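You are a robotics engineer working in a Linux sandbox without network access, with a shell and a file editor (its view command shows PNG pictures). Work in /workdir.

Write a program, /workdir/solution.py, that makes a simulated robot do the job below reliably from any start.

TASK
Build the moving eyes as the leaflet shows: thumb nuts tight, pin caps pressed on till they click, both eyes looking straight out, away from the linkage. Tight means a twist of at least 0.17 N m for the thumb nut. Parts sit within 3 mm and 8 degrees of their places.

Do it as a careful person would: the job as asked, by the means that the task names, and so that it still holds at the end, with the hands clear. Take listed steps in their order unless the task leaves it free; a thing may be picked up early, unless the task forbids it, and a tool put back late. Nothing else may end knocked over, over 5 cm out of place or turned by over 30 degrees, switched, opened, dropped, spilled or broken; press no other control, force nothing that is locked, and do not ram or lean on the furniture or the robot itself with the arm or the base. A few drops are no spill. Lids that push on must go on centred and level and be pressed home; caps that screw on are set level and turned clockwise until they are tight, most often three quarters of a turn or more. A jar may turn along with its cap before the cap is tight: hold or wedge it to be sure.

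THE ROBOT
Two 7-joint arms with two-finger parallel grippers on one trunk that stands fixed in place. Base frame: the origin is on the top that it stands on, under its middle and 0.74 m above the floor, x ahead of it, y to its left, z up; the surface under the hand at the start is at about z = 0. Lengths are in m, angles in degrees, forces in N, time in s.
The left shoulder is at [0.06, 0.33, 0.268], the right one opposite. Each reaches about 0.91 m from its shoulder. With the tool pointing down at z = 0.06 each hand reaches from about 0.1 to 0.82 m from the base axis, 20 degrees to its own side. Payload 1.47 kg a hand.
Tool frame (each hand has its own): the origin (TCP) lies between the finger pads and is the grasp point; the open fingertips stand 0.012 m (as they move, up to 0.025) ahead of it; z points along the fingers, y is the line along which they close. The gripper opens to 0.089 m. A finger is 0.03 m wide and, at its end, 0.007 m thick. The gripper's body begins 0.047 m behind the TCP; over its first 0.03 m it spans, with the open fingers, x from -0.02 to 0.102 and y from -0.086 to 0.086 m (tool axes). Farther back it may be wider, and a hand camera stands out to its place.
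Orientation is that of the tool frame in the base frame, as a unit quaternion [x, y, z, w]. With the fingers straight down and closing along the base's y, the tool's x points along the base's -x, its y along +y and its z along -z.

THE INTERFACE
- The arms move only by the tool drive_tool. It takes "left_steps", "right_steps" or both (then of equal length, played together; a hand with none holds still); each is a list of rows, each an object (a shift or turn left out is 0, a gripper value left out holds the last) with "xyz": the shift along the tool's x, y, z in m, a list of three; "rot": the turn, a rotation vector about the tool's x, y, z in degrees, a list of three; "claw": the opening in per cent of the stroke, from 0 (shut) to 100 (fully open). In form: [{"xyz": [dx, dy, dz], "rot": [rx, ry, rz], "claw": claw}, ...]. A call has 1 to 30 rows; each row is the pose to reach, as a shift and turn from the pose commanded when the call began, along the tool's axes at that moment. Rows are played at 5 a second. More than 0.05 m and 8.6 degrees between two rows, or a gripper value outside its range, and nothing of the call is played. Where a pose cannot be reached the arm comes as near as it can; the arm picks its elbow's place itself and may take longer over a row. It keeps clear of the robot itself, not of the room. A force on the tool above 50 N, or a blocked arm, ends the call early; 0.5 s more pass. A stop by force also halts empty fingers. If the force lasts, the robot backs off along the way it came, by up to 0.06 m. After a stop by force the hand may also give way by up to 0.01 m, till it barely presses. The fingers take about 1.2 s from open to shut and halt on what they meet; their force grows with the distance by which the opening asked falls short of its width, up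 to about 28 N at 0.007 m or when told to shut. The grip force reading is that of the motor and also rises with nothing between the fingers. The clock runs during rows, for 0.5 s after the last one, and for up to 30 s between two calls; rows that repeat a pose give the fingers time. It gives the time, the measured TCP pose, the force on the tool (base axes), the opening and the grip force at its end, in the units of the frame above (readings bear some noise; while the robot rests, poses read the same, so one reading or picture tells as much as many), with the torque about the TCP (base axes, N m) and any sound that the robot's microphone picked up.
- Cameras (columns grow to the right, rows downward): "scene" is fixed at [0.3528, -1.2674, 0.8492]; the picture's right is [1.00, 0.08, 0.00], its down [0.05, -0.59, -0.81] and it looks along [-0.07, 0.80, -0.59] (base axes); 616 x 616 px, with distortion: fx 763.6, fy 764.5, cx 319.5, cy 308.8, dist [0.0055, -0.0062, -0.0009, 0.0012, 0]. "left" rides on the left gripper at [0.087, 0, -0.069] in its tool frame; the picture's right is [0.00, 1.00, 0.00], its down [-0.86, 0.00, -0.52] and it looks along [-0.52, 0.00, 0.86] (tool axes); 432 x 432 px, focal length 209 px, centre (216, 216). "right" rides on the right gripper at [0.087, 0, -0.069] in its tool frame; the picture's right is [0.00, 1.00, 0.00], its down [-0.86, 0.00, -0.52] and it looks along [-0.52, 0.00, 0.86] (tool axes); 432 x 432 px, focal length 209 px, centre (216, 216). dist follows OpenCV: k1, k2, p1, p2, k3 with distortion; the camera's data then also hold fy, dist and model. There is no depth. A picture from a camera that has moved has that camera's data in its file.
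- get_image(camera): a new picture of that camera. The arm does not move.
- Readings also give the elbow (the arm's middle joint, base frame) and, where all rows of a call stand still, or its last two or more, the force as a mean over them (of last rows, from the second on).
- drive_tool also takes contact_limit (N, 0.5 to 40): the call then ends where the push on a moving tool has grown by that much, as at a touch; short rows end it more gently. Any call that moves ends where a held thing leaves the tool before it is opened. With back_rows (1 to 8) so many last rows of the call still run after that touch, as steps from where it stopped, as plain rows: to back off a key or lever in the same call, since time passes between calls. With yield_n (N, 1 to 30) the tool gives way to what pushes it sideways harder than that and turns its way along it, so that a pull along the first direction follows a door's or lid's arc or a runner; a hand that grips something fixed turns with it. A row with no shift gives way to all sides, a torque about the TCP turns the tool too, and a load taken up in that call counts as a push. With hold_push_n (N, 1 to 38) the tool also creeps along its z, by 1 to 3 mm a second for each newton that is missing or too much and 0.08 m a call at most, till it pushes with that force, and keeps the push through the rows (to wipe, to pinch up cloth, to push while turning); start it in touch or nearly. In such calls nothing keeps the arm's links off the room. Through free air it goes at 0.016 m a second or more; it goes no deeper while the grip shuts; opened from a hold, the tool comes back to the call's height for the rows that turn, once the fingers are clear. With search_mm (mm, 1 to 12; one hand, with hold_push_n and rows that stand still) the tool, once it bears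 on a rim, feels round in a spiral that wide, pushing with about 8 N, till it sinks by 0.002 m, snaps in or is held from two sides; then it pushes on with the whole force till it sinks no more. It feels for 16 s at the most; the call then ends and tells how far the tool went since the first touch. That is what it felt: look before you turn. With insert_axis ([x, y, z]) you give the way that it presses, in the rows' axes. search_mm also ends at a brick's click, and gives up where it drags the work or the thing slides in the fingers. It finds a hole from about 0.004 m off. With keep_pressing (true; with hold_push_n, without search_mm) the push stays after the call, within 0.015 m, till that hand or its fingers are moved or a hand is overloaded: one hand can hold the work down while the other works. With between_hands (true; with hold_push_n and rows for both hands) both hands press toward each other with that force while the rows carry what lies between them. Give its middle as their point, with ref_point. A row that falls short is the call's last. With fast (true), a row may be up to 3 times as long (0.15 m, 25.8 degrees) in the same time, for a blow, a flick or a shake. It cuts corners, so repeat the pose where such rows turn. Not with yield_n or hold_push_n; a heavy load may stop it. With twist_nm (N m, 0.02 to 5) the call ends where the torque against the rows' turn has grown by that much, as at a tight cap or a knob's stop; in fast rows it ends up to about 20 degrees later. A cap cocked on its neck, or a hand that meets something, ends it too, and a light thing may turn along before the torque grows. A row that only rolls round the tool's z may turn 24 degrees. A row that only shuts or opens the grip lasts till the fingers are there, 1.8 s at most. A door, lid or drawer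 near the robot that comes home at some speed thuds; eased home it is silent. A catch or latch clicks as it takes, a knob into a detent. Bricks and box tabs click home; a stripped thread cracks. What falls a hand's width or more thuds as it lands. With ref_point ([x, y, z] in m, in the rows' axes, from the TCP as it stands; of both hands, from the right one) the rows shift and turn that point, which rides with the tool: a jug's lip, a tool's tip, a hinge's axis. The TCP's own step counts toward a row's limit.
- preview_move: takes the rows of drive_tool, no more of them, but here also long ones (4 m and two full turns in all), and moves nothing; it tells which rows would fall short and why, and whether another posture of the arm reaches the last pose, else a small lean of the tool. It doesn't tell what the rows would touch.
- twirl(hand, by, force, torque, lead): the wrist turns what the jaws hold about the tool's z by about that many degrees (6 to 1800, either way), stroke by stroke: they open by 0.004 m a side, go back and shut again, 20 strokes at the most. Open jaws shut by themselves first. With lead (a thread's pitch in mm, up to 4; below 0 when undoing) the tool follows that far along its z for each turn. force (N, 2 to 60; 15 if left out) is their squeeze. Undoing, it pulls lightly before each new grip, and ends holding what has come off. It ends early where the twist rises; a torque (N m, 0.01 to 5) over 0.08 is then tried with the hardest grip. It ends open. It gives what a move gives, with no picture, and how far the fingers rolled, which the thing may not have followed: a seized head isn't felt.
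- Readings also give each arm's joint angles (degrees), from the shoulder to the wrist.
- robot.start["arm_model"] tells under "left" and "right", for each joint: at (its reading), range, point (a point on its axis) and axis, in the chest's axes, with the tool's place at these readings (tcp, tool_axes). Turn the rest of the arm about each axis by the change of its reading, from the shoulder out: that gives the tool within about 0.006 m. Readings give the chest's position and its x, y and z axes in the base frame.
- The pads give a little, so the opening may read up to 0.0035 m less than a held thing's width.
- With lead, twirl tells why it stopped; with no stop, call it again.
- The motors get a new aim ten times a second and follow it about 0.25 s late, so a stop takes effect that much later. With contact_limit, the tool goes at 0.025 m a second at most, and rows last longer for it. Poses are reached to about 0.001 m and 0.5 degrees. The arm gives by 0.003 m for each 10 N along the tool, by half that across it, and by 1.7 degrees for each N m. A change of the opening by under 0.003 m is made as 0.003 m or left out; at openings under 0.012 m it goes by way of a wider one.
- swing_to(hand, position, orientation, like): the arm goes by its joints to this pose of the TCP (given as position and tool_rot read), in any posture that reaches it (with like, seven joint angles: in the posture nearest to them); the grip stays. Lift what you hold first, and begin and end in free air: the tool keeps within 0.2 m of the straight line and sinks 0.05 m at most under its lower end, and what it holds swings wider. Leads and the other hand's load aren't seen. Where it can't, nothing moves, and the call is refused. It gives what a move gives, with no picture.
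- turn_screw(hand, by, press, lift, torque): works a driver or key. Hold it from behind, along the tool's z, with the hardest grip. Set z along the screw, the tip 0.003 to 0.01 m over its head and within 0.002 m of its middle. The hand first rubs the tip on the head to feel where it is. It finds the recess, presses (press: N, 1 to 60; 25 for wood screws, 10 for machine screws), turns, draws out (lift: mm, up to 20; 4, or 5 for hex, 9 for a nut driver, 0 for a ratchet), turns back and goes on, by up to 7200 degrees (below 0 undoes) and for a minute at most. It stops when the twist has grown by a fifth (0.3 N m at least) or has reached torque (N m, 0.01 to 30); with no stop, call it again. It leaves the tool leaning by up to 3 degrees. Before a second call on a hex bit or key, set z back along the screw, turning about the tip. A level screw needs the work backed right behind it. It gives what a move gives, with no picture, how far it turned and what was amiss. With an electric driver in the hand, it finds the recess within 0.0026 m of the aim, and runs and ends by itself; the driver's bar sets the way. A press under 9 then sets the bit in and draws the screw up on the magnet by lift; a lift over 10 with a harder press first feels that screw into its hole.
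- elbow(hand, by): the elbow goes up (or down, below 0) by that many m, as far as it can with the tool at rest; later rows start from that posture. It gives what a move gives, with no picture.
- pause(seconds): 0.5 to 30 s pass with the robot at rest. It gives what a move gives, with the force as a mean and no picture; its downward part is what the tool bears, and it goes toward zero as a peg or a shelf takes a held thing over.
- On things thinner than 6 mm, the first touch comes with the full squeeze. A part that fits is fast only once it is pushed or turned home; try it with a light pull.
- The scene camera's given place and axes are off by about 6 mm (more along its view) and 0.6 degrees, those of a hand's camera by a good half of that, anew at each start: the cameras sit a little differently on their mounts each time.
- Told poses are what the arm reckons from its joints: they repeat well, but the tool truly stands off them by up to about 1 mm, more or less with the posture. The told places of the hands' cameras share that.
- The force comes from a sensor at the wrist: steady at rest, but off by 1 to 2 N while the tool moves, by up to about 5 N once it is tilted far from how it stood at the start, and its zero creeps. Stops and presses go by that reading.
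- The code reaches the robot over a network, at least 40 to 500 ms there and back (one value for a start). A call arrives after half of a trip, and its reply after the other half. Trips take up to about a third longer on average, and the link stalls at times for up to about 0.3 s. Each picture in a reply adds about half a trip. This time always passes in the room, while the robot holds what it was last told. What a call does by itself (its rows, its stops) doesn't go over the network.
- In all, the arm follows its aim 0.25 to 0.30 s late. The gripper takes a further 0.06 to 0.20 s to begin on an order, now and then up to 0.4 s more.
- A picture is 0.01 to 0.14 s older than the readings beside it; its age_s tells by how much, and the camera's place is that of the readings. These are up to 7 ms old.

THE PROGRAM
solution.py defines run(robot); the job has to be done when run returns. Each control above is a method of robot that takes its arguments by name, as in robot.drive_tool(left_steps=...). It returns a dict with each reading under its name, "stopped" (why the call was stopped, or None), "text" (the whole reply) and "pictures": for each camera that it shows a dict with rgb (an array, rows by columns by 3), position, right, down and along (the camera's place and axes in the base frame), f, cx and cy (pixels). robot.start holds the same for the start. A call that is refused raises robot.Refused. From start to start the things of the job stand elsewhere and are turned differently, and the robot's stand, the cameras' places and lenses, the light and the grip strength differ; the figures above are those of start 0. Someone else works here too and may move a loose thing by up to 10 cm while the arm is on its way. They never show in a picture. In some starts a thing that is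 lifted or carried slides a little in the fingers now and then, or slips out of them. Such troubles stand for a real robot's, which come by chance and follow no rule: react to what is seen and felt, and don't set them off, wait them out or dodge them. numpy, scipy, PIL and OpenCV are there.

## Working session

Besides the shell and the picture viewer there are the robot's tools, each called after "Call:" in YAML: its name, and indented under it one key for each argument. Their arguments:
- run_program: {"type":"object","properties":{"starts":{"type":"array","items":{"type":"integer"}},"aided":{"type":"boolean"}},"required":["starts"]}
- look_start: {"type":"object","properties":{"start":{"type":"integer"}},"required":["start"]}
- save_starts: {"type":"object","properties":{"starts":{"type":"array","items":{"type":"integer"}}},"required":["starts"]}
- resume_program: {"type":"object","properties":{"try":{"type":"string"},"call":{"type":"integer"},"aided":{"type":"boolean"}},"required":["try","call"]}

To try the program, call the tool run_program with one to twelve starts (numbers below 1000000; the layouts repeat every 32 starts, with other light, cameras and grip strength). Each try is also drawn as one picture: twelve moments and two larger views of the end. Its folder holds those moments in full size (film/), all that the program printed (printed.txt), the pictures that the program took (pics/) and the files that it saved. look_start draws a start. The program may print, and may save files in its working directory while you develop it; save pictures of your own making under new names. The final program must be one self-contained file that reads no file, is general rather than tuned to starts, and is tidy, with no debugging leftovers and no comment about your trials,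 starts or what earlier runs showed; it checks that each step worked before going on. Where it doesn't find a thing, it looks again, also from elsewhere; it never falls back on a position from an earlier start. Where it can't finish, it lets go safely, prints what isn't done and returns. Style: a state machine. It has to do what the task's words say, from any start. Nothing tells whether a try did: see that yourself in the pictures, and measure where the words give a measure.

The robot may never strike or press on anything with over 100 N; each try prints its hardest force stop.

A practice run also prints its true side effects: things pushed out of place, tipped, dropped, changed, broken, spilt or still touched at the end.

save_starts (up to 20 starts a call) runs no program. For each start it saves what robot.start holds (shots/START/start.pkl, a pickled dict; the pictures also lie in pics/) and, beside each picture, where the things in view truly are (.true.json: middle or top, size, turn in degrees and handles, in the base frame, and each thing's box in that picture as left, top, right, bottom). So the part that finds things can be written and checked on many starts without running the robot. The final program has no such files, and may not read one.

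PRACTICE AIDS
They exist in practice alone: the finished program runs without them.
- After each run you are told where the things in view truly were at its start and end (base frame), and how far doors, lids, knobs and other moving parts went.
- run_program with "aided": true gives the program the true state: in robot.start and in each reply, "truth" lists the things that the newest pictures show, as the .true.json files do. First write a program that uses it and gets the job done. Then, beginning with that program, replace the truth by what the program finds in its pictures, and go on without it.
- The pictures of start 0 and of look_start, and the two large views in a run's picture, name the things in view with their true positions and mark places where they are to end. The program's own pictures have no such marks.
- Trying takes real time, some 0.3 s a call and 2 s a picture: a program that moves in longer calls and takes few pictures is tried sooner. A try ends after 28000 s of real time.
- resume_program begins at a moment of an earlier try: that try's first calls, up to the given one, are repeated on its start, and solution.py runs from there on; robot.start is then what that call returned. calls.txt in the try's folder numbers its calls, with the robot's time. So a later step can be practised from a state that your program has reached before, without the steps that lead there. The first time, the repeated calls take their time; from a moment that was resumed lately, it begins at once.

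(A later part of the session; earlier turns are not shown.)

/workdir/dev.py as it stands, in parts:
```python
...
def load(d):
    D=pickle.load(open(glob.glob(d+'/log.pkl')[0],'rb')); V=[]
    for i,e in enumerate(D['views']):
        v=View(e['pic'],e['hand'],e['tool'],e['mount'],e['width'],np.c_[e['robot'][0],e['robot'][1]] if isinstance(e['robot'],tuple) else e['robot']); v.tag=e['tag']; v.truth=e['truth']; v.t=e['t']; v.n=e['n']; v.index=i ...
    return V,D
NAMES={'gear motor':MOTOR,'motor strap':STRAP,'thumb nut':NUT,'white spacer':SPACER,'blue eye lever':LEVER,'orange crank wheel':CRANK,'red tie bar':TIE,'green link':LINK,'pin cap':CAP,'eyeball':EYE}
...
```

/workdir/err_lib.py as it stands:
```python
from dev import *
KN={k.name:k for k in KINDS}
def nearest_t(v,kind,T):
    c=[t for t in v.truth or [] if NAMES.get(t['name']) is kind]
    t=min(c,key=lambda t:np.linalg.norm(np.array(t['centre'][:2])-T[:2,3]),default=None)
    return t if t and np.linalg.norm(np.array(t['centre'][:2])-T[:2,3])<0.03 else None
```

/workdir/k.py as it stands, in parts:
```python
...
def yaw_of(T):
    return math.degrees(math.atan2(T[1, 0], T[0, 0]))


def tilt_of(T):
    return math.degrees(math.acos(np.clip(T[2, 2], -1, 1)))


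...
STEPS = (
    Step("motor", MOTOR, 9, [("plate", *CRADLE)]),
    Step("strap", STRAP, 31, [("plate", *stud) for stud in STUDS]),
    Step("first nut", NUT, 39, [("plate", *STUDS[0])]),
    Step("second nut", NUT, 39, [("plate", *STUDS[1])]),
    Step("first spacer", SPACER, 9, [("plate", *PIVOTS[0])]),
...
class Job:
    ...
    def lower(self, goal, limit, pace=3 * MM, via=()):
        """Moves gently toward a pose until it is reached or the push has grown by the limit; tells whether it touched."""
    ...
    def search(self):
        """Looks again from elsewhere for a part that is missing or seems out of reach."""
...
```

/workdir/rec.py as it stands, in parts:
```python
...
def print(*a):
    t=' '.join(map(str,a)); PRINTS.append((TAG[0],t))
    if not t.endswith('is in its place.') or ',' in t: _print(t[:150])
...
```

Call:
run_program:
  starts: [48,62,33,35,36,37]
  aided: true

```text
start 48: the program ran to its end; ended at 418 s after 240 calls; force stops 0; side effects: none; picture: runs/035_start48/film.png
truly, at the start (base frame, m): eye drive plate middle [0.272, -0.274, 0.024], turned -134.0 degrees; white spacer middle [0.099, 0.108, 0.009], turned -140.0 degrees; blue eye lever middle [0.274, -0.081, 0.013], turned 19.0 degrees; eyeball middle [0.169, -0.009, 0.017], turned 13.0 degrees; white spacer middle [0.28, 0.129, 0.009], turned -92.0 degrees; blue eye lever middle [0.249, 0.176, 0.013], turned 29.0 degrees; eyeball middle [0.231, 0.037, 0.017], turned 126.0 degrees; gear motor middle [0.372, -0.45, 0.017], turned -153.0 degrees; motor strap middle [0.621, -0.252, 0.004], turned -134.0 degrees; orange crank wheel middle [0.443, -0.106, 0.014], turned 7.0 degrees; red tie bar middle [0.17, -0.137, 0.012], turned 120.0 degrees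; green link middle [0.359, -0.023, 0.004], turned -133.0 degrees; thumb nut middle [0.52, -0.25, 0.007], turned 94.0 degrees; thumb nut middle [0.34, -0.134, 0.007], turned -2.0 degrees; pin cap middle [0.217, -0.047, 0.007], turned 104.0 degrees; pin cap middle [0.36, 0.208, 0.007], turned -145.0 degrees
truly, at the end (base frame, m): eye drive plate middle [0.272, -0.274, 0.024], turned -134.0 degrees; white spacer middle [0.099, 0.108, 0.009], turned -140.0 degrees; blue eye lever middle [0.274, -0.081, 0.013], turned 19.0 degrees; eyeball middle [0.169, -0.009, 0.017], turned 13.0 degrees; white spacer middle [0.28, 0.129, 0.009], turned -92.0 degrees; blue eye lever middle [0.249, 0.176, 0.013], turned 29.0 degrees; eyeball middle [0.231, 0.037, 0.017], turned 126.0 degrees; gear motor middle [0.257, -0.346, 0.026], turned -134.0 degrees; motor strap middle [0.24, -0.363, 0.035], turned -44.0 degrees; orange crank wheel middle [0.443, -0.106, 0.014], turned 7.0 degrees; red tie bar middle [0.17, -0.137, 0.012], turned 120.0 degrees; green link middle [0.359, -0.023, 0.004], turned -133.0 degrees; thumb nut middle [0.243, -0.315, 0.016], turned -135.0 degrees; pin cap middle [0.217, -0.047, 0.007], turned 104.0 degrees; pin cap middle [0.449, -0.376, 0.007], turned 75.0 degrees
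motor, grasp: the gear motor is not where it was
first nut, aim: DROPPED
first nut, rescue: the fallen thumb nut cannot be taken hold of
first nut, rescue: the fallen thumb nut cannot be taken hold of
first nut, rescue: the fallen thumb nut cannot be taken hold of
first nut, rescue: the fallen thumb nut cannot be taken hold of
Giving up: too many tries have failed.
Not done: first nut, second nut, first spacer, second spacer, first lever, second lever, crank, tie bar, link, first lever's cap, second lever's cap, 
real 352s robot 418s calls 240 pics 56

start 62: the program ran to its end; ended at 1399 s after 773 calls; force stops 0; side effects: none; picture: runs/035_start62/film.png
truly, at the start (base frame, m): eye drive plate middle [0.346, -0.142, 0.024], turned -46.0 degrees; white spacer middle [0.133, 0.075, 0.009], turned -169.0 degrees; blue eye lever middle [0.164, -0.217, 0.013], turned -60.0 degrees; eyeball middle [0.202, 0.006, 0.017], turned -127.0 degrees; white spacer middle [0.082, -0.064, 0.009], turned -81.0 degrees; blue eye lever middle [0.223, 0.113, 0.013], turned 8.0 degrees; eyeball middle [0.282, 0.039, 0.017], turned -130.0 degrees; gear motor middle [0.308, -0.34, 0.017], turned 155.0 degrees; motor strap middle [0.411, -0.326, 0.004], turned 26.0 degrees; orange crank wheel middle [0.534, -0.323, 0.014], turned -170.0 degrees; red tie bar middle [0.295, 0.275, 0.012], turned -64.0 degrees; green link middle [0.348, -0.485, 0.004], turned 60.0 degrees; thumb nut middle [0.533, -0.239, 0.007], turned 55.0 degrees; thumb nut middle [0.594, -0.356, 0.007], turned 114.0 degrees; pin cap middle [0.495, -0.205, 0.007], turned -62.0 degrees; pin cap middle [0.175, -0.149, 0.007], turned -9.0 degrees
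truly, at the end (base frame, m): eye drive plate middle [0.344, -0.145, 0.024], turned -48.0 degrees; white spacer middle [0.254, -0.129, 0.018], turned 155.0 degrees; blue eye lever middle [0.324, -0.173, 0.04], turned 43.0 degrees; eyeball middle [0.202, 0.006, 0.017], turned -127.0 degrees; white spacer middle [0.308, -0.188, 0.018], turned -48.0 degrees; blue eye lever middle [0.271, -0.113, 0.04], turned 43.0 degrees; eyeball middle [0.282, 0.039, 0.017], turned -130.0 degrees; gear motor middle [0.414, -0.164, 0.025], turned -48.0 degrees; motor strap middle [0.431, -0.182, 0.035], turned 42.0 degrees; orange crank wheel middle [0.398, -0.146, 0.047], turned -49.0 degrees; red tie bar middle [0.314, -0.128, 0.049], turned -49.0 degrees; green link middle [0.352, -0.139, 0.061], turned 160.0 degrees; thumb nut middle [0.453, -0.162, 0.045], turned -141.0 degrees; thumb nut middle [0.408, -0.202, 0.045], turned 131.0 degrees; pin cap middle [0.519, -0.226, 0.007], turned -60.0 degrees; pin cap middle [0.175, -0.149, 0.007], turned -9.0 degrees
strap, carry: DROPPED
The second nut is tight.
The first nut is tight.
second lever, aim: DROPPED
second lever, recover: the part slipped out of the left hand
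crank, carry: DROPPED
link, aim: DROPPED
link, rescue: the fallen link cannot be taken hold of
link, rescue: the fallen link cannot be taken hold of
link, rescue: the fallen link cannot be taken hold of
link, rescue: the fallen link cannot be taken hold of
Giving up: too many tries have failed.
Not done: link, first lever's cap, second lever's cap, tie bar's cap, crank's cap, first eye, second eye.
real 1496s robot 1399s calls 773 pics 171

start 33: the program ran to its end; ended at 3312 s after 1770 calls; force stops 0; side effects: none; picture: runs/035_start33/film.png
truly, at the start (base frame, m): eye drive plate middle [0.35, -0.144, 0.024], turned -45.0 degrees; blue eye lever middle [0.133, -0.177, 0.013], turned 81.0 degrees; eyeball middle [0.241, -0.237, 0.017], turned 172.0 degrees; white spacer middle [0.295, 0.107, 0.009], turned -140.0 degrees; blue eye lever middle [0.111, -0.074, 0.013], turned 62.0 degrees; eyeball middle [0.258, 0.037, 0.017], turned 115.0 degrees; gear motor middle [0.568, -0.303, 0.017], turned 22.0 degrees; motor strap middle [0.609, -0.2, 0.004], turned -41.0 degrees; orange crank wheel middle [0.242, -0.358, 0.014], turned 56.0 degrees; red tie bar middle [0.14, 0.075, 0.012], turned -125.0 degrees; green link middle [0.458, -0.056, 0.004], turned -81.0 degrees; thumb nut middle [0.481, -0.239, 0.007], turned -3.0 degrees; thumb nut middle [0.499, -0.348, 0.007], turned -10.0 degrees; pin cap middle [0.357, 0.067, 0.007], turned -130.0 degrees; pin cap middle [0.167, 0.209, 0.007], turned -164.0 degrees; pin cap middle [0.704, -0.135, 0.007], turned -4.0 degrees
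truly, at the end (base frame, m): eye drive plate middle [0.35, -0.144, 0.024], turned -45.0 degrees; white spacer middle [0.258, -0.133, 0.018], turned 90.0 degrees; blue eye lever middle [0.275, -0.117, 0.04], turned 45.0 degrees; eyeball middle [0.29, -0.144, 0.027], turned 155.0 degrees; white spacer middle [0.315, -0.19, 0.018], turned -152.0 degrees; blue eye lever middle [0.332, -0.174, 0.04], turned 44.0 degrees; eyeball middle [0.259, -0.134, 0.054], turned -45.0 degrees; gear motor middle [0.421, -0.161, 0.025], turned -45.0 degrees; motor strap middle [0.438, -0.177, 0.035], turned -135.0 degrees; orange crank wheel middle [0.404, -0.144, 0.047], turned -45.0 degrees; red tie bar middle [0.319, -0.13, 0.049], turned 135.0 degrees; green link middle [0.357, -0.141, 0.049], turned -17.0 degrees; thumb nut middle [0.459, -0.156, 0.045], turned 167.0 degrees; thumb nut middle [0.416, -0.199, 0.045], turned 11.0 degrees; pin cap middle [0.348, -0.158, 0.052], turned -177.0 degrees; pin cap middle [0.319, -0.13, 0.06], turned 126.0 degrees
motor, carry: DROPPED
The second nut is tight.
The first nut is tight.
crank, carry: DROPPED
crank's cap, aim: DROPPED
crank's cap, rescue: the fingers shut to 17.5 mm
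second eye, carry: DROPPED
second eye, rescue: the fallen eyeball cannot be taken hold of
second eye, rescue: the fallen eyeball cannot be taken hold of
Giving up: no eyeball was found within reach.
Not done: second eye.
real 3346s robot 3312s calls 1770 pics 346

start 35: the program ran to its end; ended at 2858 s after 1337 calls; force stops 0; side effects: none; picture: runs/035_start35/film.png
truly, at the start (base frame, m): eye drive plate middle [0.35, -0.144, 0.024], turned -45.0 degrees; white spacer middle [0.189, 0.087, 0.009], turned -19.0 degrees; blue eye lever middle [0.35, 0.235, 0.013], turned -12.0 degrees; eyeball middle [0.091, -0.113, 0.017], turned -4.0 degrees; white spacer middle [0.199, -0.156, 0.009], turned 161.0 degrees; blue eye lever middle [0.209, -0.025, 0.013], turned -141.0 degrees; eyeball middle [0.378, 0.012, 0.017], turned 47.0 degrees; gear motor middle [0.313, -0.365, 0.017], turned -49.0 degrees; motor strap middle [0.19, -0.268, 0.004], turned 133.0 degrees; orange crank wheel middle [0.61, -0.295, 0.014], turned -54.0 degrees; red tie bar middle [0.151, -0.078, 0.012], turned -64.0 degrees; green link middle [0.542, -0.123, 0.004], turned 147.0 degrees; thumb nut middle [0.57, -0.219, 0.007], turned -101.0 degrees; thumb nut middle [0.477, -0.234, 0.007], turned 102.0 degrees; pin cap middle [0.269, 0.001, 0.007], turned -174.0 degrees; pin cap middle [0.247, 0.187, 0.007], turned 173.0 degrees
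truly, at the end (base frame, m): eye drive plate middle [0.347, -0.146, 0.024], turned -47.0 degrees; white spacer middle [0.312, -0.191, 0.018], turned -65.0 degrees; blue eye lever middle [0.327, -0.175, 0.04], turned 44.0 degrees; eyeball middle [0.257, -0.133, 0.054], turned -47.0 degrees; white spacer middle [0.256, -0.132, 0.018], turned -179.0 degrees; blue eye lever middle [0.273, -0.117, 0.04], turned 43.0 degrees; eyeball middle [0.288, -0.162, 0.029], turned 59.0 degrees; gear motor middle [0.417, -0.165, 0.025], turned -47.0 degrees; motor strap middle [0.434, -0.181, 0.035], turned 43.0 degrees; orange crank wheel middle [0.401, -0.147, 0.047], turned -47.0 degrees; red tie bar middle [0.316, -0.131, 0.049], turned -47.0 degrees; green link middle [0.353, -0.143, 0.049], turned -18.0 degrees; thumb nut middle [0.412, -0.203, 0.045], turned -110.0 degrees; thumb nut middle [0.456, -0.161, 0.045], turned -133.0 degrees; pin cap middle [0.344, -0.16, 0.052], turned 161.0 degrees; pin cap middle [0.391, -0.156, 0.06], turned 122.0 degrees
first nut, aim: DROPPED
second nut, carry: the part slipped out of the right hand
second nut, grasp: the part slipped out of the right hand
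The second nut is tight.
The first nut is tight.
second lever, carry: the part slipped out of the right hand
link, carry: DROPPED
first eye, carry: DROPPED
second eye, carry: DROPPED
second eye, rescue: the fallen eyeball cannot be taken hold of
second eye, rescue: the fallen eyeball cannot be taken hold of
second eye, rescue: the fallen eyeball cannot be taken hold of
second eye, rescue: the fallen eyeball cannot be taken hold of
Giving up: too many tries have failed.
Not done: second eye.
real 3031s robot 2858s calls 1337 pics 269

start 36: the program ran to its end; ended at 4355 s after 2563 calls; force stops 1, the hardest at 90 N; side effects: none; picture: runs/035_start36/film.png
truly, at the start (base frame, m): eye drive plate middle [0.346, 0.251, 0.024], turned -90.0 degrees; white spacer middle [0.186, 0.347, 0.009], turned -69.0 degrees; blue eye lever middle [0.416, 0.501, 0.013], turned 45.0 degrees; eyeball middle [0.489, 0.475, 0.017], turned -96.0 degrees; white spacer middle [0.51, 0.538, 0.009], turned -121.0 degrees; blue eye lever middle [0.271, 0.409, 0.013], turned -25.0 degrees; eyeball middle [0.487, 0.635, 0.017], turned -41.0 degrees; gear motor middle [0.163, 0.178, 0.017], turned -43.0 degrees; motor strap middle [0.219, 0.03, 0.004], turned 152.0 degrees; orange crank wheel middle [0.49, 0.191, 0.014], turned 159.0 degrees; red tie bar middle [0.263, 0.533, 0.012], turned 56.0 degrees; green link middle [0.541, -0.052, 0.004], turned -9.0 degrees; thumb nut middle [0.358, 0.019, 0.007], turned -92.0 degrees; thumb nut middle [0.405, -0.045, 0.007], turned 112.0 degrees; pin cap middle [0.348, 0.412, 0.007], turned 178.0 degrees; pin cap middle [0.55, 0.531, 0.007], turned 154.0 degrees
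truly, at the end (base frame, m): eye drive plate middle [0.344, 0.249, 0.024], turned -91.0 degrees; white spacer middle [0.289, 0.323, 0.018], turned -166.0 degrees; blue eye lever middle [0.31, 0.241, 0.04], turned -5.0 degrees; eyeball middle [0.284, 0.051, 0.017], turned -90.0 degrees; white spacer middle [0.287, 0.243, 0.018], turned -140.0 degrees; blue eye lever middle [0.311, 0.321, 0.04], turned -5.0 degrees; eyeball middle [0.288, 0.323, 0.054], turned -95.0 degrees; gear motor middle [0.381, 0.187, 0.025], turned -91.0 degrees; orange crank wheel middle [0.382, 0.211, 0.047], turned -86.0 degrees; red tie bar middle [0.332, 0.279, 0.049], turned 89.0 degrees; green link middle [0.35, 0.245, 0.049], turned 118.0 degrees; thumb nut middle [0.352, 0.164, 0.045], turned -101.0 degrees; thumb nut middle [0.412, 0.163, 0.045], turned -46.0 degrees; pin cap middle [0.369, 0.21, 0.06], turned 146.0 degrees; pin cap middle [0.333, 0.319, 0.052], turned 119.0 degrees; pin cap middle [0.332, 0.239, 0.052], turned -177.0 degrees
motor, carry: the part slipped out of the right hand
motor, carry: DROPPED
first nut, grasp: the part slipped out of the left hand
The second nut is tight.
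The first nut is tight.
first spacer, aim: DROPPED
second spacer, carry: DROPPED
second lever, carry: DROPPED
crank, aim: DROPPED
second eye, carry: DROPPED
second eye, insert: the eyeball does not go down
second eye, insert: the eyeball does not go down
second eye, insert: the eyeball does not go down
second eye, set_down: the part slipped out of the right hand
second eye, verify: the eyeball is not seen in its place
second eye, set_down: the left hand has no way to [0.378 0.456 0.041]
second eye, insert: the eyeball does not go down
second eye, set_down: the part slipped out of the right hand
second eye, insert: the eyeball does not go down
Giving up: too many tries have failed.
Not done: second eye.
real 5666s robot 4355s calls 2563 pics 504

start 37: the program ran to its end; ended at 1888 s after 1127 calls; force stops 0; side effects: none; picture: runs/035_start37/film.png
truly, at the start (base frame, m): eye drive plate middle [0.35, -0.144, 0.024], turned -45.0 degrees; white spacer middle [0.053, -0.141, 0.009], turned 96.0 degrees; blue eye lever middle [0.338, 0.241, 0.013], turned 170.0 degrees; eyeball middle [0.353, 0.035, 0.017], turned 28.0 degrees; white spacer middle [0.249, 0.212, 0.009], turned 134.0 degrees; blue eye lever middle [0.207, 0.031, 0.013], turned -26.0 degrees; eyeball middle [0.307, 0.09, 0.017], turned -98.0 degrees; gear motor middle [0.463, -0.391, 0.017], turned -36.0 degrees; motor strap middle [0.336, -0.334, 0.004], turned 14.0 degrees; orange crank wheel middle [0.585, -0.276, 0.014], turned -120.0 degrees; red tie bar middle [0.12, 0.025, 0.012], turned 159.0 degrees; green link middle [0.765, -0.145, 0.004], turned 173.0 degrees; thumb nut middle [0.409, -0.521, 0.007], turned -61.0 degrees; thumb nut middle [0.496,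 -0.278, 0.007], turned 19.0 degrees; pin cap middle [0.195, -0.058, 0.007], turned -13.0 degrees; pin cap middle [0.402, -0.005, 0.007], turned 132.0 degrees
truly, at the end (base frame, m): eye drive plate middle [0.35, -0.145, 0.024], turned -46.0 degrees; white spacer middle [0.259, -0.133, 0.018], turned 160.0 degrees; blue eye lever middle [0.33, -0.173, 0.04], turned 47.0 degrees; eyeball middle [0.259, -0.133, 0.054], turned -44.0 degrees; white spacer middle [0.314, -0.19, 0.018], turned 94.0 degrees; blue eye lever middle [0.274, -0.117, 0.04], turned 47.0 degrees; eyeball middle [0.315, -0.19, 0.054], turned -43.0 degrees; gear motor middle [0.42, -0.162, 0.025], turned -45.0 degrees; motor strap middle [0.437, -0.178, 0.035], turned 44.0 degrees; orange crank wheel middle [0.403, -0.145, 0.047], turned -46.0 degrees; red tie bar middle [0.317, -0.128, 0.049], turned 134.0 degrees; green link middle [0.355, -0.141, 0.049], turned -18.0 degrees; thumb nut middle [0.415, -0.2, 0.045], turned -18.0 degrees; thumb nut middle [0.458, -0.158, 0.045], turned -154.0 degrees; pin cap middle [0.393, -0.153, 0.06], turned 2.0 degrees; pin cap middle [0.345, -0.157, 0.052], turned 122.0 degrees
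motor, carry: DROPPED
second nut, aim: DROPPED
The second nut is tight.
The first nut is tight.
first spacer, grasp: the spacer is not where it was
first spacer, aim: DROPPED
second lever, carry: DROPPED
second lever, set_down: the left hand has no way to [ 0.285 -0.282  0.025]
tie bar, carry: DROPPED
first lever's cap, aim: DROPPED
second eye, aim: DROPPED
The moving eyes are built.
real 2147s robot 1888s calls 1127 pics 219
```

```bash
cd /workdir && cat > d65.py <<'EOF'
import pickle,sys,numpy as np
np.set_printoptions(precision=1,suppress=True,linewidth=200)
D=pickle.load(open(f'runs/{sys.argv[1]}/log.pkl','rb'))
for i,c in enumerate(D['calls']):
    s=c[3].get('stopped') or ''
    if 'force' in s.lower() and 'contact' not in s.lower() or ' 50' in s: print(c[0],c[4],c[1],s[:200])
EOF
python3 d65.py 035_start36; cat show.py | head -30
```

```text
131 0:set_down drive_tool stopped in row 21 (left hand): the force on the tool changed by as much as was asked; the commanded pose now lies on the row's line, as far along as the tool got
190 0:set_down drive_tool stopped in row 22 (left hand): the force on the tool changed by as much as was asked; the commanded pose now lies on the row's line, as far along as the tool got
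228 0:insert drive_tool stopped in row 5 (left hand): the force on the tool changed by as much as was asked; the commanded pose now lies on the row's line, as far along as the tool got
319 2:insert drive_tool stopped in row 4 (left hand): the force on the tool changed by as much as was asked; the commanded pose now lies on the row's line, as far along as the tool got
380 3:insert drive_tool stopped in row 4 (left hand): the force on the tool changed by as much as was asked; the commanded pose now lies on the row's line, as far along as the tool got
583 5:set_down drive_tool stopped in row 21 (right hand): the force on the tool changed by as much as was asked; the commanded pose now lies on the row's line, as far along as the tool got
652 5:insert drive_tool stopped in row 26 (right hand): the force on the tool changed by as much as was asked; the commanded pose now lies on the row's line, as far along as the tool got
679 6:insert drive_tool stopped in row 11 (left hand): the force on the tool changed by as much as was asked; the commanded pose now lies on the row's line, as far along as the tool got
725 7:set_down drive_tool stopped in row 23 (left hand): the force on the tool changed by as much as was asked; the commanded pose now lies on the row's line, as far along as the tool got
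776 7:insert drive_tool stopped in row 14 (right hand): the force on the tool changed by as much as was asked; the commanded pose now lies on the row's line, as far along as the tool got
834 8:set_down drive_tool stopped in row 23 (left hand): the force on the tool changed by as much as was asked; the commanded pose now lies on the row's line, as far along as the tool got
882 8:insert drive_tool stopped in row 5 (right hand): the force on the tool changed by as much as was asked; the commanded pose now lies on the row's line, as far along as the tool got
912 9:insert drive_tool stopped in row 10 (left hand): the force on the tool changed by as much as was asked; the commanded pose now lies on the row's line, as far along as the tool got
936 10:insert drive_tool stopped in row 12 (left hand): the force on the tool changed by as much as was asked; the commanded pose now lies on the row's line, as far along as the tool got
958 11:insert drive_tool stopped in row 9 (left hand): the force on the tool changed by as much as was asked; the commanded pose now lies on the row's line, as far along as the tool got
963 11:press drive_tool stopped in row 6 (left hand): the force on the tool changed by as much as was asked; the commanded pose now lies on the row's line, as far along as the tool got
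1001 12:press drive_tool stopped in row 6 (right hand): the force on the tool changed by as much as was asked; the commanded pose now lies on the row's line, as far along as the tool got
1037 13:press drive_tool stopped in row 6 (right hand): the force on the tool changed by as much as was asked; the commanded pose now lies on the row's line, as far along as the tool got
1078 14:insert drive_tool stopped in row 9 (left hand): the force on the tool changed by as much as was asked; the commanded pose now lies on the row's line, as far along as the tool got
1083 14:press drive_tool stopped in row 6 (left hand): the force on the tool changed by as much as was asked; the commanded pose now lies on the row's line, as far along as the tool got
1131 16:set_down drive_tool stopped in row 23 (left hand): the force on the tool changed by as much as was asked; the commanded pose now lies on the row's line, as far along as the tool got
1310 16:set_down drive_tool stopped in row 22 (left hand): the force on the tool changed by as much as was asked; the commanded pose now lies on the row's line, as far along as the tool got
1504 16:insert drive_tool stopped in row 5 (right hand): the force on the tool changed by as much as was asked; the commanded pose now lies on the row's line, as far along as the tool got
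1513 16:insert drive_tool stopped in row 5 (right hand): the force on the tool changed by as much as was asked; the commanded pose now lies on the row's line, as far along as the tool got
1522 16:insert drive_tool stopped in row 5 (right hand): the force on the tool changed by as much as was asked; the commanded pose now lies on the row's line, as far along as the tool got
1529 16:set_down drive_tool stopped in row 23 (right hand): the force on the tool changed by as much as was asked; the commanded pose now lies on the row's line, as far along as the tool got
1565 16:insert drive_tool stopped in row 5 (right hand): the force on the tool changed by as much as was asked; the commanded pose now lies on the row's line, as far along as the tool got
1574 16:insert drive_tool stopped in row 5 (right hand): the force on the tool changed by as much as was asked; the commanded pose now lies on the row's line, as far along as the tool got
1583 16:insert drive_tool stopped in row 5 (right hand): the force on the tool changed by as much as was asked; the commanded pose now lies on the row's line, as far along as the tool got
1627 16:insert drive_tool stopped in row 5 (right hand): the force on the tool changed by as much as was asked; the commanded pose now lies on the row's line, as far along as the tool got
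1636 16:insert drive_tool stopped in row 5 (right hand): the force on the tool changed by as much as was asked; the commanded pose now lies on the row's line, as far along as the tool got
1645 16:insert drive_tool stopped in row 4 (right hand): the force on the tool changed by as much as was asked; the commanded pose now lies on the row's line, as far along as the tool got
1720 16:set_down drive_tool stopped in row 20 (left hand): the force on the tool changed by as much as was asked; the commanded pose now lies on the row's line, as far along as the tool got
1881 16:insert drive_tool stopped in row 4 (right hand): the force on the tool changed by as much as was asked; the commanded pose now lies on the row's line, as far along as the tool got
1913 16:set_down swing_to stopped (left hand): the force on the tool passed its limit at 90 N (the readings are from after the stop); the commanded pose is now the measured one
2241 16:insert drive_tool stopped in row 5 (right hand): the force on the tool changed by as much as was asked; the commanded pose now lies on the row's line, as far along as the tool got
2250 16:insert drive_tool stopped in row 5 (right hand): the force on the tool changed by as much as was asked; the commanded pose now lies on the row's line, as far along as the tool got
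2259 16:insert drive_tool stopped in row 5 (right hand): the force on the tool changed by as much as was asked; the commanded pose now lies on the row's line, as far along as the tool got
2351 16:set_down drive_tool stopped in row 19 (left hand): the force on the tool changed by as much as was asked; the commanded pose now lies on the row's line, as far along as the tool got
2530 16:insert drive_tool stopped in row 5 (right hand): the force on the tool changed by as much as was asked; the commanded pose now lies on the row's line, as far along as the tool got
2539 16:insert drive_tool stopped in row 5 (right hand): the force on the tool changed by as much as was asked; the commanded pose now lies on the row's line, as far along as the tool got
2548 16:insert drive_tool stopped in row 6 (right hand): the force on the tool changed by as much as was asked; the commanded pose now lies on the row's line, as far along as the tool got
import sys,re
from dev import *
V,D=load(sys.argv[1]); pat=sys.argv[2]; cols=int(sys.argv[3]) if len(sys.argv)>3 else 4; sc=float(sys.argv[4]) if len(sys.argv)>4 else 1
ims=[]
for v in V:
    if re.search(pat,v.tag) or re.fullmatch(pat,'#%d'%v.index):
        im=(255*(v.rgb[:360,:,::-1]/220.).clip(0,1)**0.7).astype(np.uint8).copy()
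        cv2.putText(im,f'{v.index} {v.tag}',(4,350),0,0.55,(0,255,255),1); ims.append(im)
cv2.imwrite('tmp/a.png',tile(ims[:24],cols,sc))
```

```bash
cd /workdir && sed -i "s/if 'force' in s.lower() and 'contact' not in s.lower() or ' 50' in s/if 'passed its limit' in s/" d65.py; cat > d66.py <<'EOF'
# events with truth of the moved kind
from err_lib import *
import sys,re
V,D=load('runs/'+sys.argv[1]); pat=sys.argv[2]; v0=0
for e in D['events']:
    if re.search(pat,e['tag']) and not e['tag'].endswith('choose'):
        s=e['snap']; m=s['move']; kind=STEPS[min(16,int(e['tag'].split(':')[0]))].kind
        tr=''
        if e['views']>v0:
            tr=' '.join(f"({t['centre'][0]:.3f},{t['centre'][1]:.3f},{t['centre'][2]:.3f} y{t['yaw']:.0f} t{t.get('tilt',0):.0f})" for t in V[e['views']-1].truth if NAMES.get(t['name']) is kind)
        f=s['missing'] and s['missing'][3]
        f=f" found {f[0][:3,3].round(3)} t{tilt_of(f[0]):.0f} y{yaw_of(f[0]):.0f} m{f[1]:.2f}" if f else ''
        print(f"{e['tag'].split(':')[1]} n{e['n']} v{e['views']} {m['hand'][0]}{f}",e['out'][:60] if not e['out'].startswith('State') else '',tr)
    v0=e['views']
EOF
python3 d66.py 035_start36 '^16:' | grep -v '^aim\|^inspect\|^recover' | cut -c1-190 | head -110
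```

```text
approach n1120 v214 l  (0.489,0.475,0.017 y-96 t0) (0.289,0.322,0.054 y-91 t0)
grasp n1125 v215 l  (0.489,0.475,0.017 y-96 t0) (0.289,0.322,0.054 y-91 t0)
set_down n1134 v216 l  (0.422,0.048,0.017 y89 t0) (0.289,0.322,0.054 y-91 t0)
approach n1144 v217 r  (0.422,0.048,0.017 y89 t0) (0.289,0.322,0.054 y-91 t0)
grasp n1149 v218 r  (0.422,0.048,0.017 y89 t0) (0.289,0.322,0.054 y-91 t0)
carry n1153 v218 r Trouble('DROPPED') 
hunt n1168 v222 r  (0.356,-0.086,0.017 y-95 t177) (0.289,0.322,0.054 y-91 t0)
hunt n1185 v225 r  (0.356,-0.086,0.017 y-95 t177) (0.289,0.322,0.054 y-91 t0)
hunt n1196 v228 r  (0.356,-0.086,0.017 y-95 t177) (0.289,0.322,0.054 y-91 t0)
hunt n1208 v231 r  (0.356,-0.086,0.017 y-95 t177) (0.289,0.322,0.054 y-91 t0)
hunt n1212 v232 r  (0.356,-0.086,0.017 y-95 t177) (0.289,0.322,0.054 y-91 t0)
hunt n1216 v233 r  (0.356,-0.086,0.017 y-95 t177) (0.289,0.322,0.054 y-91 t0)
hunt n1219 v234 r  (0.356,-0.086,0.017 y-95 t177) (0.289,0.322,0.054 y-91 t0)
hunt n1219 v234 r  
hunt n1223 v235 r  (0.356,-0.086,0.017 y-95 t177) (0.289,0.322,0.054 y-91 t0)
hunt n1228 v236 r  (0.356,-0.086,0.017 y-95 t177) (0.289,0.322,0.054 y-91 t0)
hunt n1233 v237 r  (0.356,-0.086,0.017 y-95 t177) (0.289,0.322,0.054 y-91 t0)
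hunt n1237 v238 r  (0.356,-0.086,0.017 y-95 t177) (0.289,0.322,0.054 y-91 t0)
hunt n1242 v239 r  (0.356,-0.086,0.017 y-95 t177) (0.289,0.322,0.054 y-91 t0)
hunt n1245 v240 r  (0.356,-0.086,0.017 y-95 t177) (0.289,0.322,0.054 y-91 t0)
hunt n1251 v241 r  (0.356,-0.086,0.017 y-95 t177) (0.289,0.322,0.054 y-91 t0)
hunt n1256 v242 r  (0.356,-0.086,0.017 y-95 t177) (0.289,0.322,0.054 y-91 t0)
hunt n1264 v243 r  (0.356,-0.086,0.017 y-95 t177) (0.289,0.322,0.054 y-91 t0)
hunt n1269 v244 r  (0.356,-0.086,0.017 y-95 t177) (0.289,0.322,0.054 y-91 t0)
hunt n1273 v245 r  (0.356,-0.086,0.017 y-95 t177) (0.289,0.322,0.054 y-91 t0)
hunt n1277 v246 r  (0.356,-0.086,0.017 y-95 t177) (0.289,0.322,0.054 y-91 t0)
hunt n1282 v247 r  (0.356,-0.086,0.017 y-95 t177) (0.289,0.322,0.054 y-91 t0)
hunt n1295 v250 r found [ 0.355 -0.086  0.035] t176 y-6 m0.52  (0.356,-0.086,0.017 y-95 t177) (0.289,0.322,0.054 y-91 t0)
rescue n1307 v250 l  
set_down n1313 v251 l  (0.361,-0.010,0.017 y-95 t180) (0.289,0.322,0.054 y-91 t0)
hunt n1325 v254 l  (0.361,-0.010,0.017 y-95 t180) (0.289,0.322,0.054 y-91 t0)
hunt n1337 v257 l  (0.361,-0.010,0.017 y-95 t180) (0.289,0.322,0.054 y-91 t0)
hunt n1342 v258 l  (0.361,-0.010,0.017 y-95 t180) (0.289,0.322,0.054 y-91 t0)
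hunt n1354 v261 l  (0.361,-0.010,0.017 y-95 t180) (0.289,0.322,0.054 y-91 t0)
hunt n1358 v262 l  (0.361,-0.010,0.017 y-95 t180) (0.289,0.322,0.054 y-91 t0)
hunt n1362 v263 l  (0.361,-0.010,0.017 y-95 t180) (0.289,0.322,0.054 y-91 t0)
hunt n1366 v264 l  (0.361,-0.010,0.017 y-95 t180) (0.289,0.322,0.054 y-91 t0)
hunt n1371 v265 l  (0.361,-0.010,0.017 y-95 t180) (0.289,0.322,0.054 y-91 t0)
hunt n1375 v266 l  (0.361,-0.010,0.017 y-95 t180) (0.289,0.322,0.054 y-91 t0)
hunt n1378 v267 l  (0.361,-0.010,0.017 y-95 t180) (0.289,0.322,0.054 y-91 t0)
hunt n1378 v267 l  
hunt n1383 v268 l  (0.361,-0.010,0.017 y-95 t180) (0.289,0.322,0.054 y-91 t0)
hunt n1388 v269 l  (0.361,-0.010,0.017 y-95 t180) (0.289,0.322,0.054 y-91 t0)
hunt n1396 v270 l  (0.361,-0.010,0.017 y-95 t180) (0.289,0.322,0.054 y-91 t0)
hunt n1402 v271 l  (0.361,-0.010,0.017 y-95 t180) (0.289,0.322,0.054 y-91 t0)
hunt n1408 v272 l  (0.361,-0.010,0.017 y-95 t180) (0.289,0.322,0.054 y-91 t0)
hunt n1414 v273 l  (0.361,-0.010,0.017 y-95 t180) (0.289,0.322,0.054 y-91 t0)
hunt n1418 v274 l  (0.361,-0.010,0.017 y-95 t180) (0.289,0.322,0.054 y-91 t0)
hunt n1422 v275 l  (0.361,-0.010,0.017 y-95 t180) (0.289,0.322,0.054 y-91 t0)
hunt n1427 v276 l  (0.361,-0.010,0.017 y-95 t180) (0.289,0.322,0.054 y-91 t0)
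hunt n1432 v277 l  (0.361,-0.010,0.017 y-95 t180) (0.289,0.322,0.054 y-91 t0)
hunt n1436 v278 l  (0.361,-0.010,0.017 y-95 t180) (0.289,0.322,0.054 y-91 t0)
hunt n1461 v281 l  (0.361,-0.010,0.017 y-95 t180) (0.289,0.322,0.054 y-91 t0)
hunt n1468 v282 l  (0.361,-0.010,0.017 y-95 t180) (0.289,0.322,0.054 y-91 t0)
hunt n1468 v282 l  
approach n1490 v286 r  (0.361,-0.010,0.017 y-95 t180) (0.289,0.322,0.054 y-91 t0)
grasp n1495 v287 r  (0.361,-0.010,0.017 y-95 t180) (0.289,0.322,0.054 y-91 t0)
carry n1500 v288 r  (0.284,0.269,0.104 y89 t180) (0.289,0.322,0.054 y-91 t0)
insert n1506 v289 r  
carry n1509 v290 r  (0.284,0.269,0.104 y89 t179) (0.289,0.322,0.054 y-91 t0)
insert n1515 v291 r  
carry n1518 v292 r  (0.283,0.268,0.104 y90 t179) (0.289,0.322,0.054 y-91 t0)
insert n1524 v293 r Trouble('the eyeball does not go down') 
set_down n1532 v294 r  (0.285,0.051,0.017 y-90 t180) (0.289,0.322,0.054 y-91 t0)
approach n1551 v298 r  (0.285,0.051,0.017 y-90 t180) (0.289,0.322,0.054 y-91 t0)
grasp n1556 v299 r  (0.285,0.051,0.017 y-90 t180) (0.289,0.322,0.054 y-91 t0)
carry n1561 v300 r  (0.284,0.269,0.104 y87 t179) (0.289,0.322,0.054 y-91 t0)
insert n1567 v301 r  
carry n1570 v302 r  (0.284,0.268,0.104 y89 t180) (0.289,0.322,0.054 y-91 t0)
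insert n1576 v303 r  
carry n1579 v304 r  (0.284,0.268,0.105 y88 t179) (0.289,0.322,0.054 y-91 t0)
insert n1585 v305 r Trouble('the eyeball does not go down') 
set_down n1593 v306 r  (0.284,0.052,0.017 y-92 t180) (0.289,0.322,0.054 y-90 t0)
approach n1612 v310 r  (0.284,0.052,0.017 y-92 t180) (0.289,0.322,0.054 y-90 t0)
grasp n1617 v311 r  (0.284,0.052,0.017 y-92 t180) (0.289,0.322,0.054 y-90 t0)
carry n1623 v312 r  (0.284,0.269,0.104 y87 t180) (0.289,0.322,0.054 y-90 t0)
insert n1629 v313 r  
carry n1632 v314 r  (0.285,0.269,0.104 y88 t179) (0.289,0.322,0.054 y-90 t0)
insert n1638 v315 r  
carry n1641 v316 r  (0.283,0.268,0.104 y88 t180) (0.289,0.322,0.054 y-90 t0)
insert n1647 v317 r Trouble('the eyeball does not go down') 
set_down n1649 v317 r Trouble('the part slipped out of the right hand') 
hunt n1663 v321 r found [0.308 0.146 0.041] t143 y46 m0.57  (0.300,0.150,0.027 y-55 t144) (0.289,0.322,0.054 y-90 t0)
rescue n1670 v321 r  
set_down n1678 v322 r  (0.301,0.056,0.017 y18 t0) (0.289,0.322,0.054 y-90 t0)
hunt n1692 v325 r  (0.301,0.056,0.017 y18 t0) (0.289,0.322,0.054 y-90 t0)
hunt n1704 v328 r found [0.29  0.051 0.006] t47 y-73 m0.56  (0.301,0.056,0.017 y18 t0) (0.289,0.322,0.054 y-90 t0)
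rescue n1717 v328 l  
set_down n1723 v329 l  (0.295,0.047,0.020 y18 t62) (0.289,0.322,0.054 y-90 t0)
hunt n1736 v332 l  (0.295,0.047,0.020 y18 t62) (0.289,0.322,0.054 y-90 t0)
hunt n1746 v335 l  (0.295,0.047,0.020 y18 t62) (0.289,0.322,0.054 y-90 t0)
hunt n1758 v338 l  (0.295,0.047,0.020 y18 t62) (0.289,0.322,0.054 y-90 t0)
hunt n1762 v339 l  (0.295,0.047,0.020 y18 t62) (0.289,0.322,0.054 y-90 t0)
hunt n1766 v340 l  (0.295,0.047,0.020 y18 t62) (0.289,0.322,0.054 y-90 t0)
hunt n1770 v341 l  (0.295,0.047,0.020 y18 t62) (0.289,0.322,0.054 y-90 t0)
hunt n1773 v342 l  (0.295,0.047,0.020 y18 t62) (0.289,0.322,0.054 y-90 t0)
hunt n1778 v343 l  (0.295,0.047,0.020 y18 t62) (0.289,0.322,0.054 y-90 t0)
hunt n1782 v344 l  (0.295,0.047,0.020 y18 t62) (0.289,0.322,0.054 y-90 t0)
hunt n1786 v345 l  (0.295,0.047,0.020 y18 t62) (0.289,0.322,0.054 y-90 t0)
hunt n1790 v346 l  (0.295,0.047,0.020 y18 t62) (0.289,0.322,0.054 y-90 t0)
hunt n1793 v347 l  (0.295,0.047,0.020 y18 t62) (0.289,0.322,0.054 y-90 t0)
hunt n1797 v348 l  (0.295,0.047,0.020 y18 t62) (0.289,0.322,0.054 y-90 t0)
hunt n1801 v349 l  (0.295,0.047,0.020 y18 t62) (0.289,0.322,0.054 y-90 t0)
hunt n1806 v350 l  (0.295,0.047,0.020 y18 t62) (0.289,0.322,0.054 y-90 t0)
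hunt n1810 v351 l  (0.295,0.047,0.020 y18 t62) (0.289,0.322,0.054 y-90 t0)
hunt n1813 v352 l  (0.295,0.047,0.020 y18 t62) (0.289,0.322,0.054 y-90 t0)
hunt n1817 v353 l  (0.295,0.047,0.020 y18 t62) (0.289,0.322,0.054 y-90 t0)
hunt n1822 v354 l  (0.295,0.047,0.020 y18 t62) (0.289,0.322,0.054 y-90 t0)
hunt n1826 v355 l  (0.295,0.047,0.020 y18 t62) (0.289,0.322,0.054 y-90 t0)
hunt n1831 v356 l  (0.295,0.047,0.020 y18 t62) (0.289,0.322,0.054 y-90 t0)
```

```bash
cd /workdir && python3 d63.py 035_start36 '[(1906,1915)]' | cut -c1-220
```

```text
--
1906 swing l 0 like [ 13.1 -44.4   0.  170.9  -0.   53.5 -54.5] -> [ 13.4 -44.7  -0.6 171.1  -0.4  53.4 -54.2] [283.8 278.4 126.1] 
1907 preview every row is in reach
1908 drive l 3 like  -> [ 13.7 -43.6  -0.6 170.5  -0.5  53.6 -54.4] [284.6 277.5 125.5] 
1909 drive l 3 like  -> [ 13.5 -38.4  -0.5 174.5  -0.7  43.8 -53.9] [283.4 278.2  91.1] 
1910 drive l 15 like  -> [ 13.7 -26.7  -0.9 176.4  -0.7  30.3 -54. ] [284.9 277.7  49.9] 
1911 drive l 1 like  -> [ 13.7 -26.7  -0.9 176.4  -0.7  30.3 -54. ] [284.8 277.6  50. ] 
1912 drive l 21 like  -> [ 13.8 -37.6  -0.9 174.1  -0.7  43.4 -53.9] [284.8 277.6  89.9] 
1913 swing l 0 like [-21.   -8.8   0.  154.   -2.6  34.8 -86.4] -> [  4.7 -29.5  -1.3 168.3  -0.7  41.5 -63.5] [319.8 313.2  95.1] stopped (left hand): the force on the tool passed its limit at 90 N (the readings are fro
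1914 drive l 3 like  -> [  4.7 -29.6  -1.3 168.3  -0.7  41.5 -63.4] [319.6 312.8  95.2] 
1915 swing l 0 like [ 47.   -4.8   0.  145.2  -0.8  41.  -20. ] -> [ 47.3  -4.9  -0.3 145.4  -0.6  40.8 -20.3] [317.   56.1 101.3] 
```

```bash
cd /workdir && grep -h "slipped\|no longer in the hand" runs/02[148]_*/printed.txt runs/031_*/printed.txt runs/035_*/printed.txt | sed 's/: the.*//' | sort | uniq -c | sort -rn | head -50; ls -d runs/02[148]_* runs/031_* runs/035_* | wc -l; for d in runs/02[148]_* runs/031_* runs/035_*; do n=$(grep -c "slipped\|no longer in the hand" $d/printed.txt); [ $n -gt 0 ] && echo -n "${d#runs/}:$n "; done
```

```text
      2 second nut, carry
      2 second lever, carry
      2 second eye, set_down
      2 motor, carry
      1 strap, carry
      1 second spacer, set_down
      1 second nut, set_down
      1 second nut, grasp
      1 second lever, recover
      1 second eye, carry
      1 motor, grasp
      1 link, carry
      1 first nut, recover
      1 first nut, grasp
      1 first lever, grasp
54
024_start13:1 024_start16:1 024_start20:1 024_start24:1 028_start20:2 028_start22:1 028_start29:2 031_start48:1 031_start52:1 035_start35:3 035_start36:4 035_start62:1 
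```

```bash
cd /workdir && python3 show.py runs/035_start36 '#(220|221|222|248|249|250|252|253|254|286|287|288)' 4 0.9
```

```text
(no output)
```

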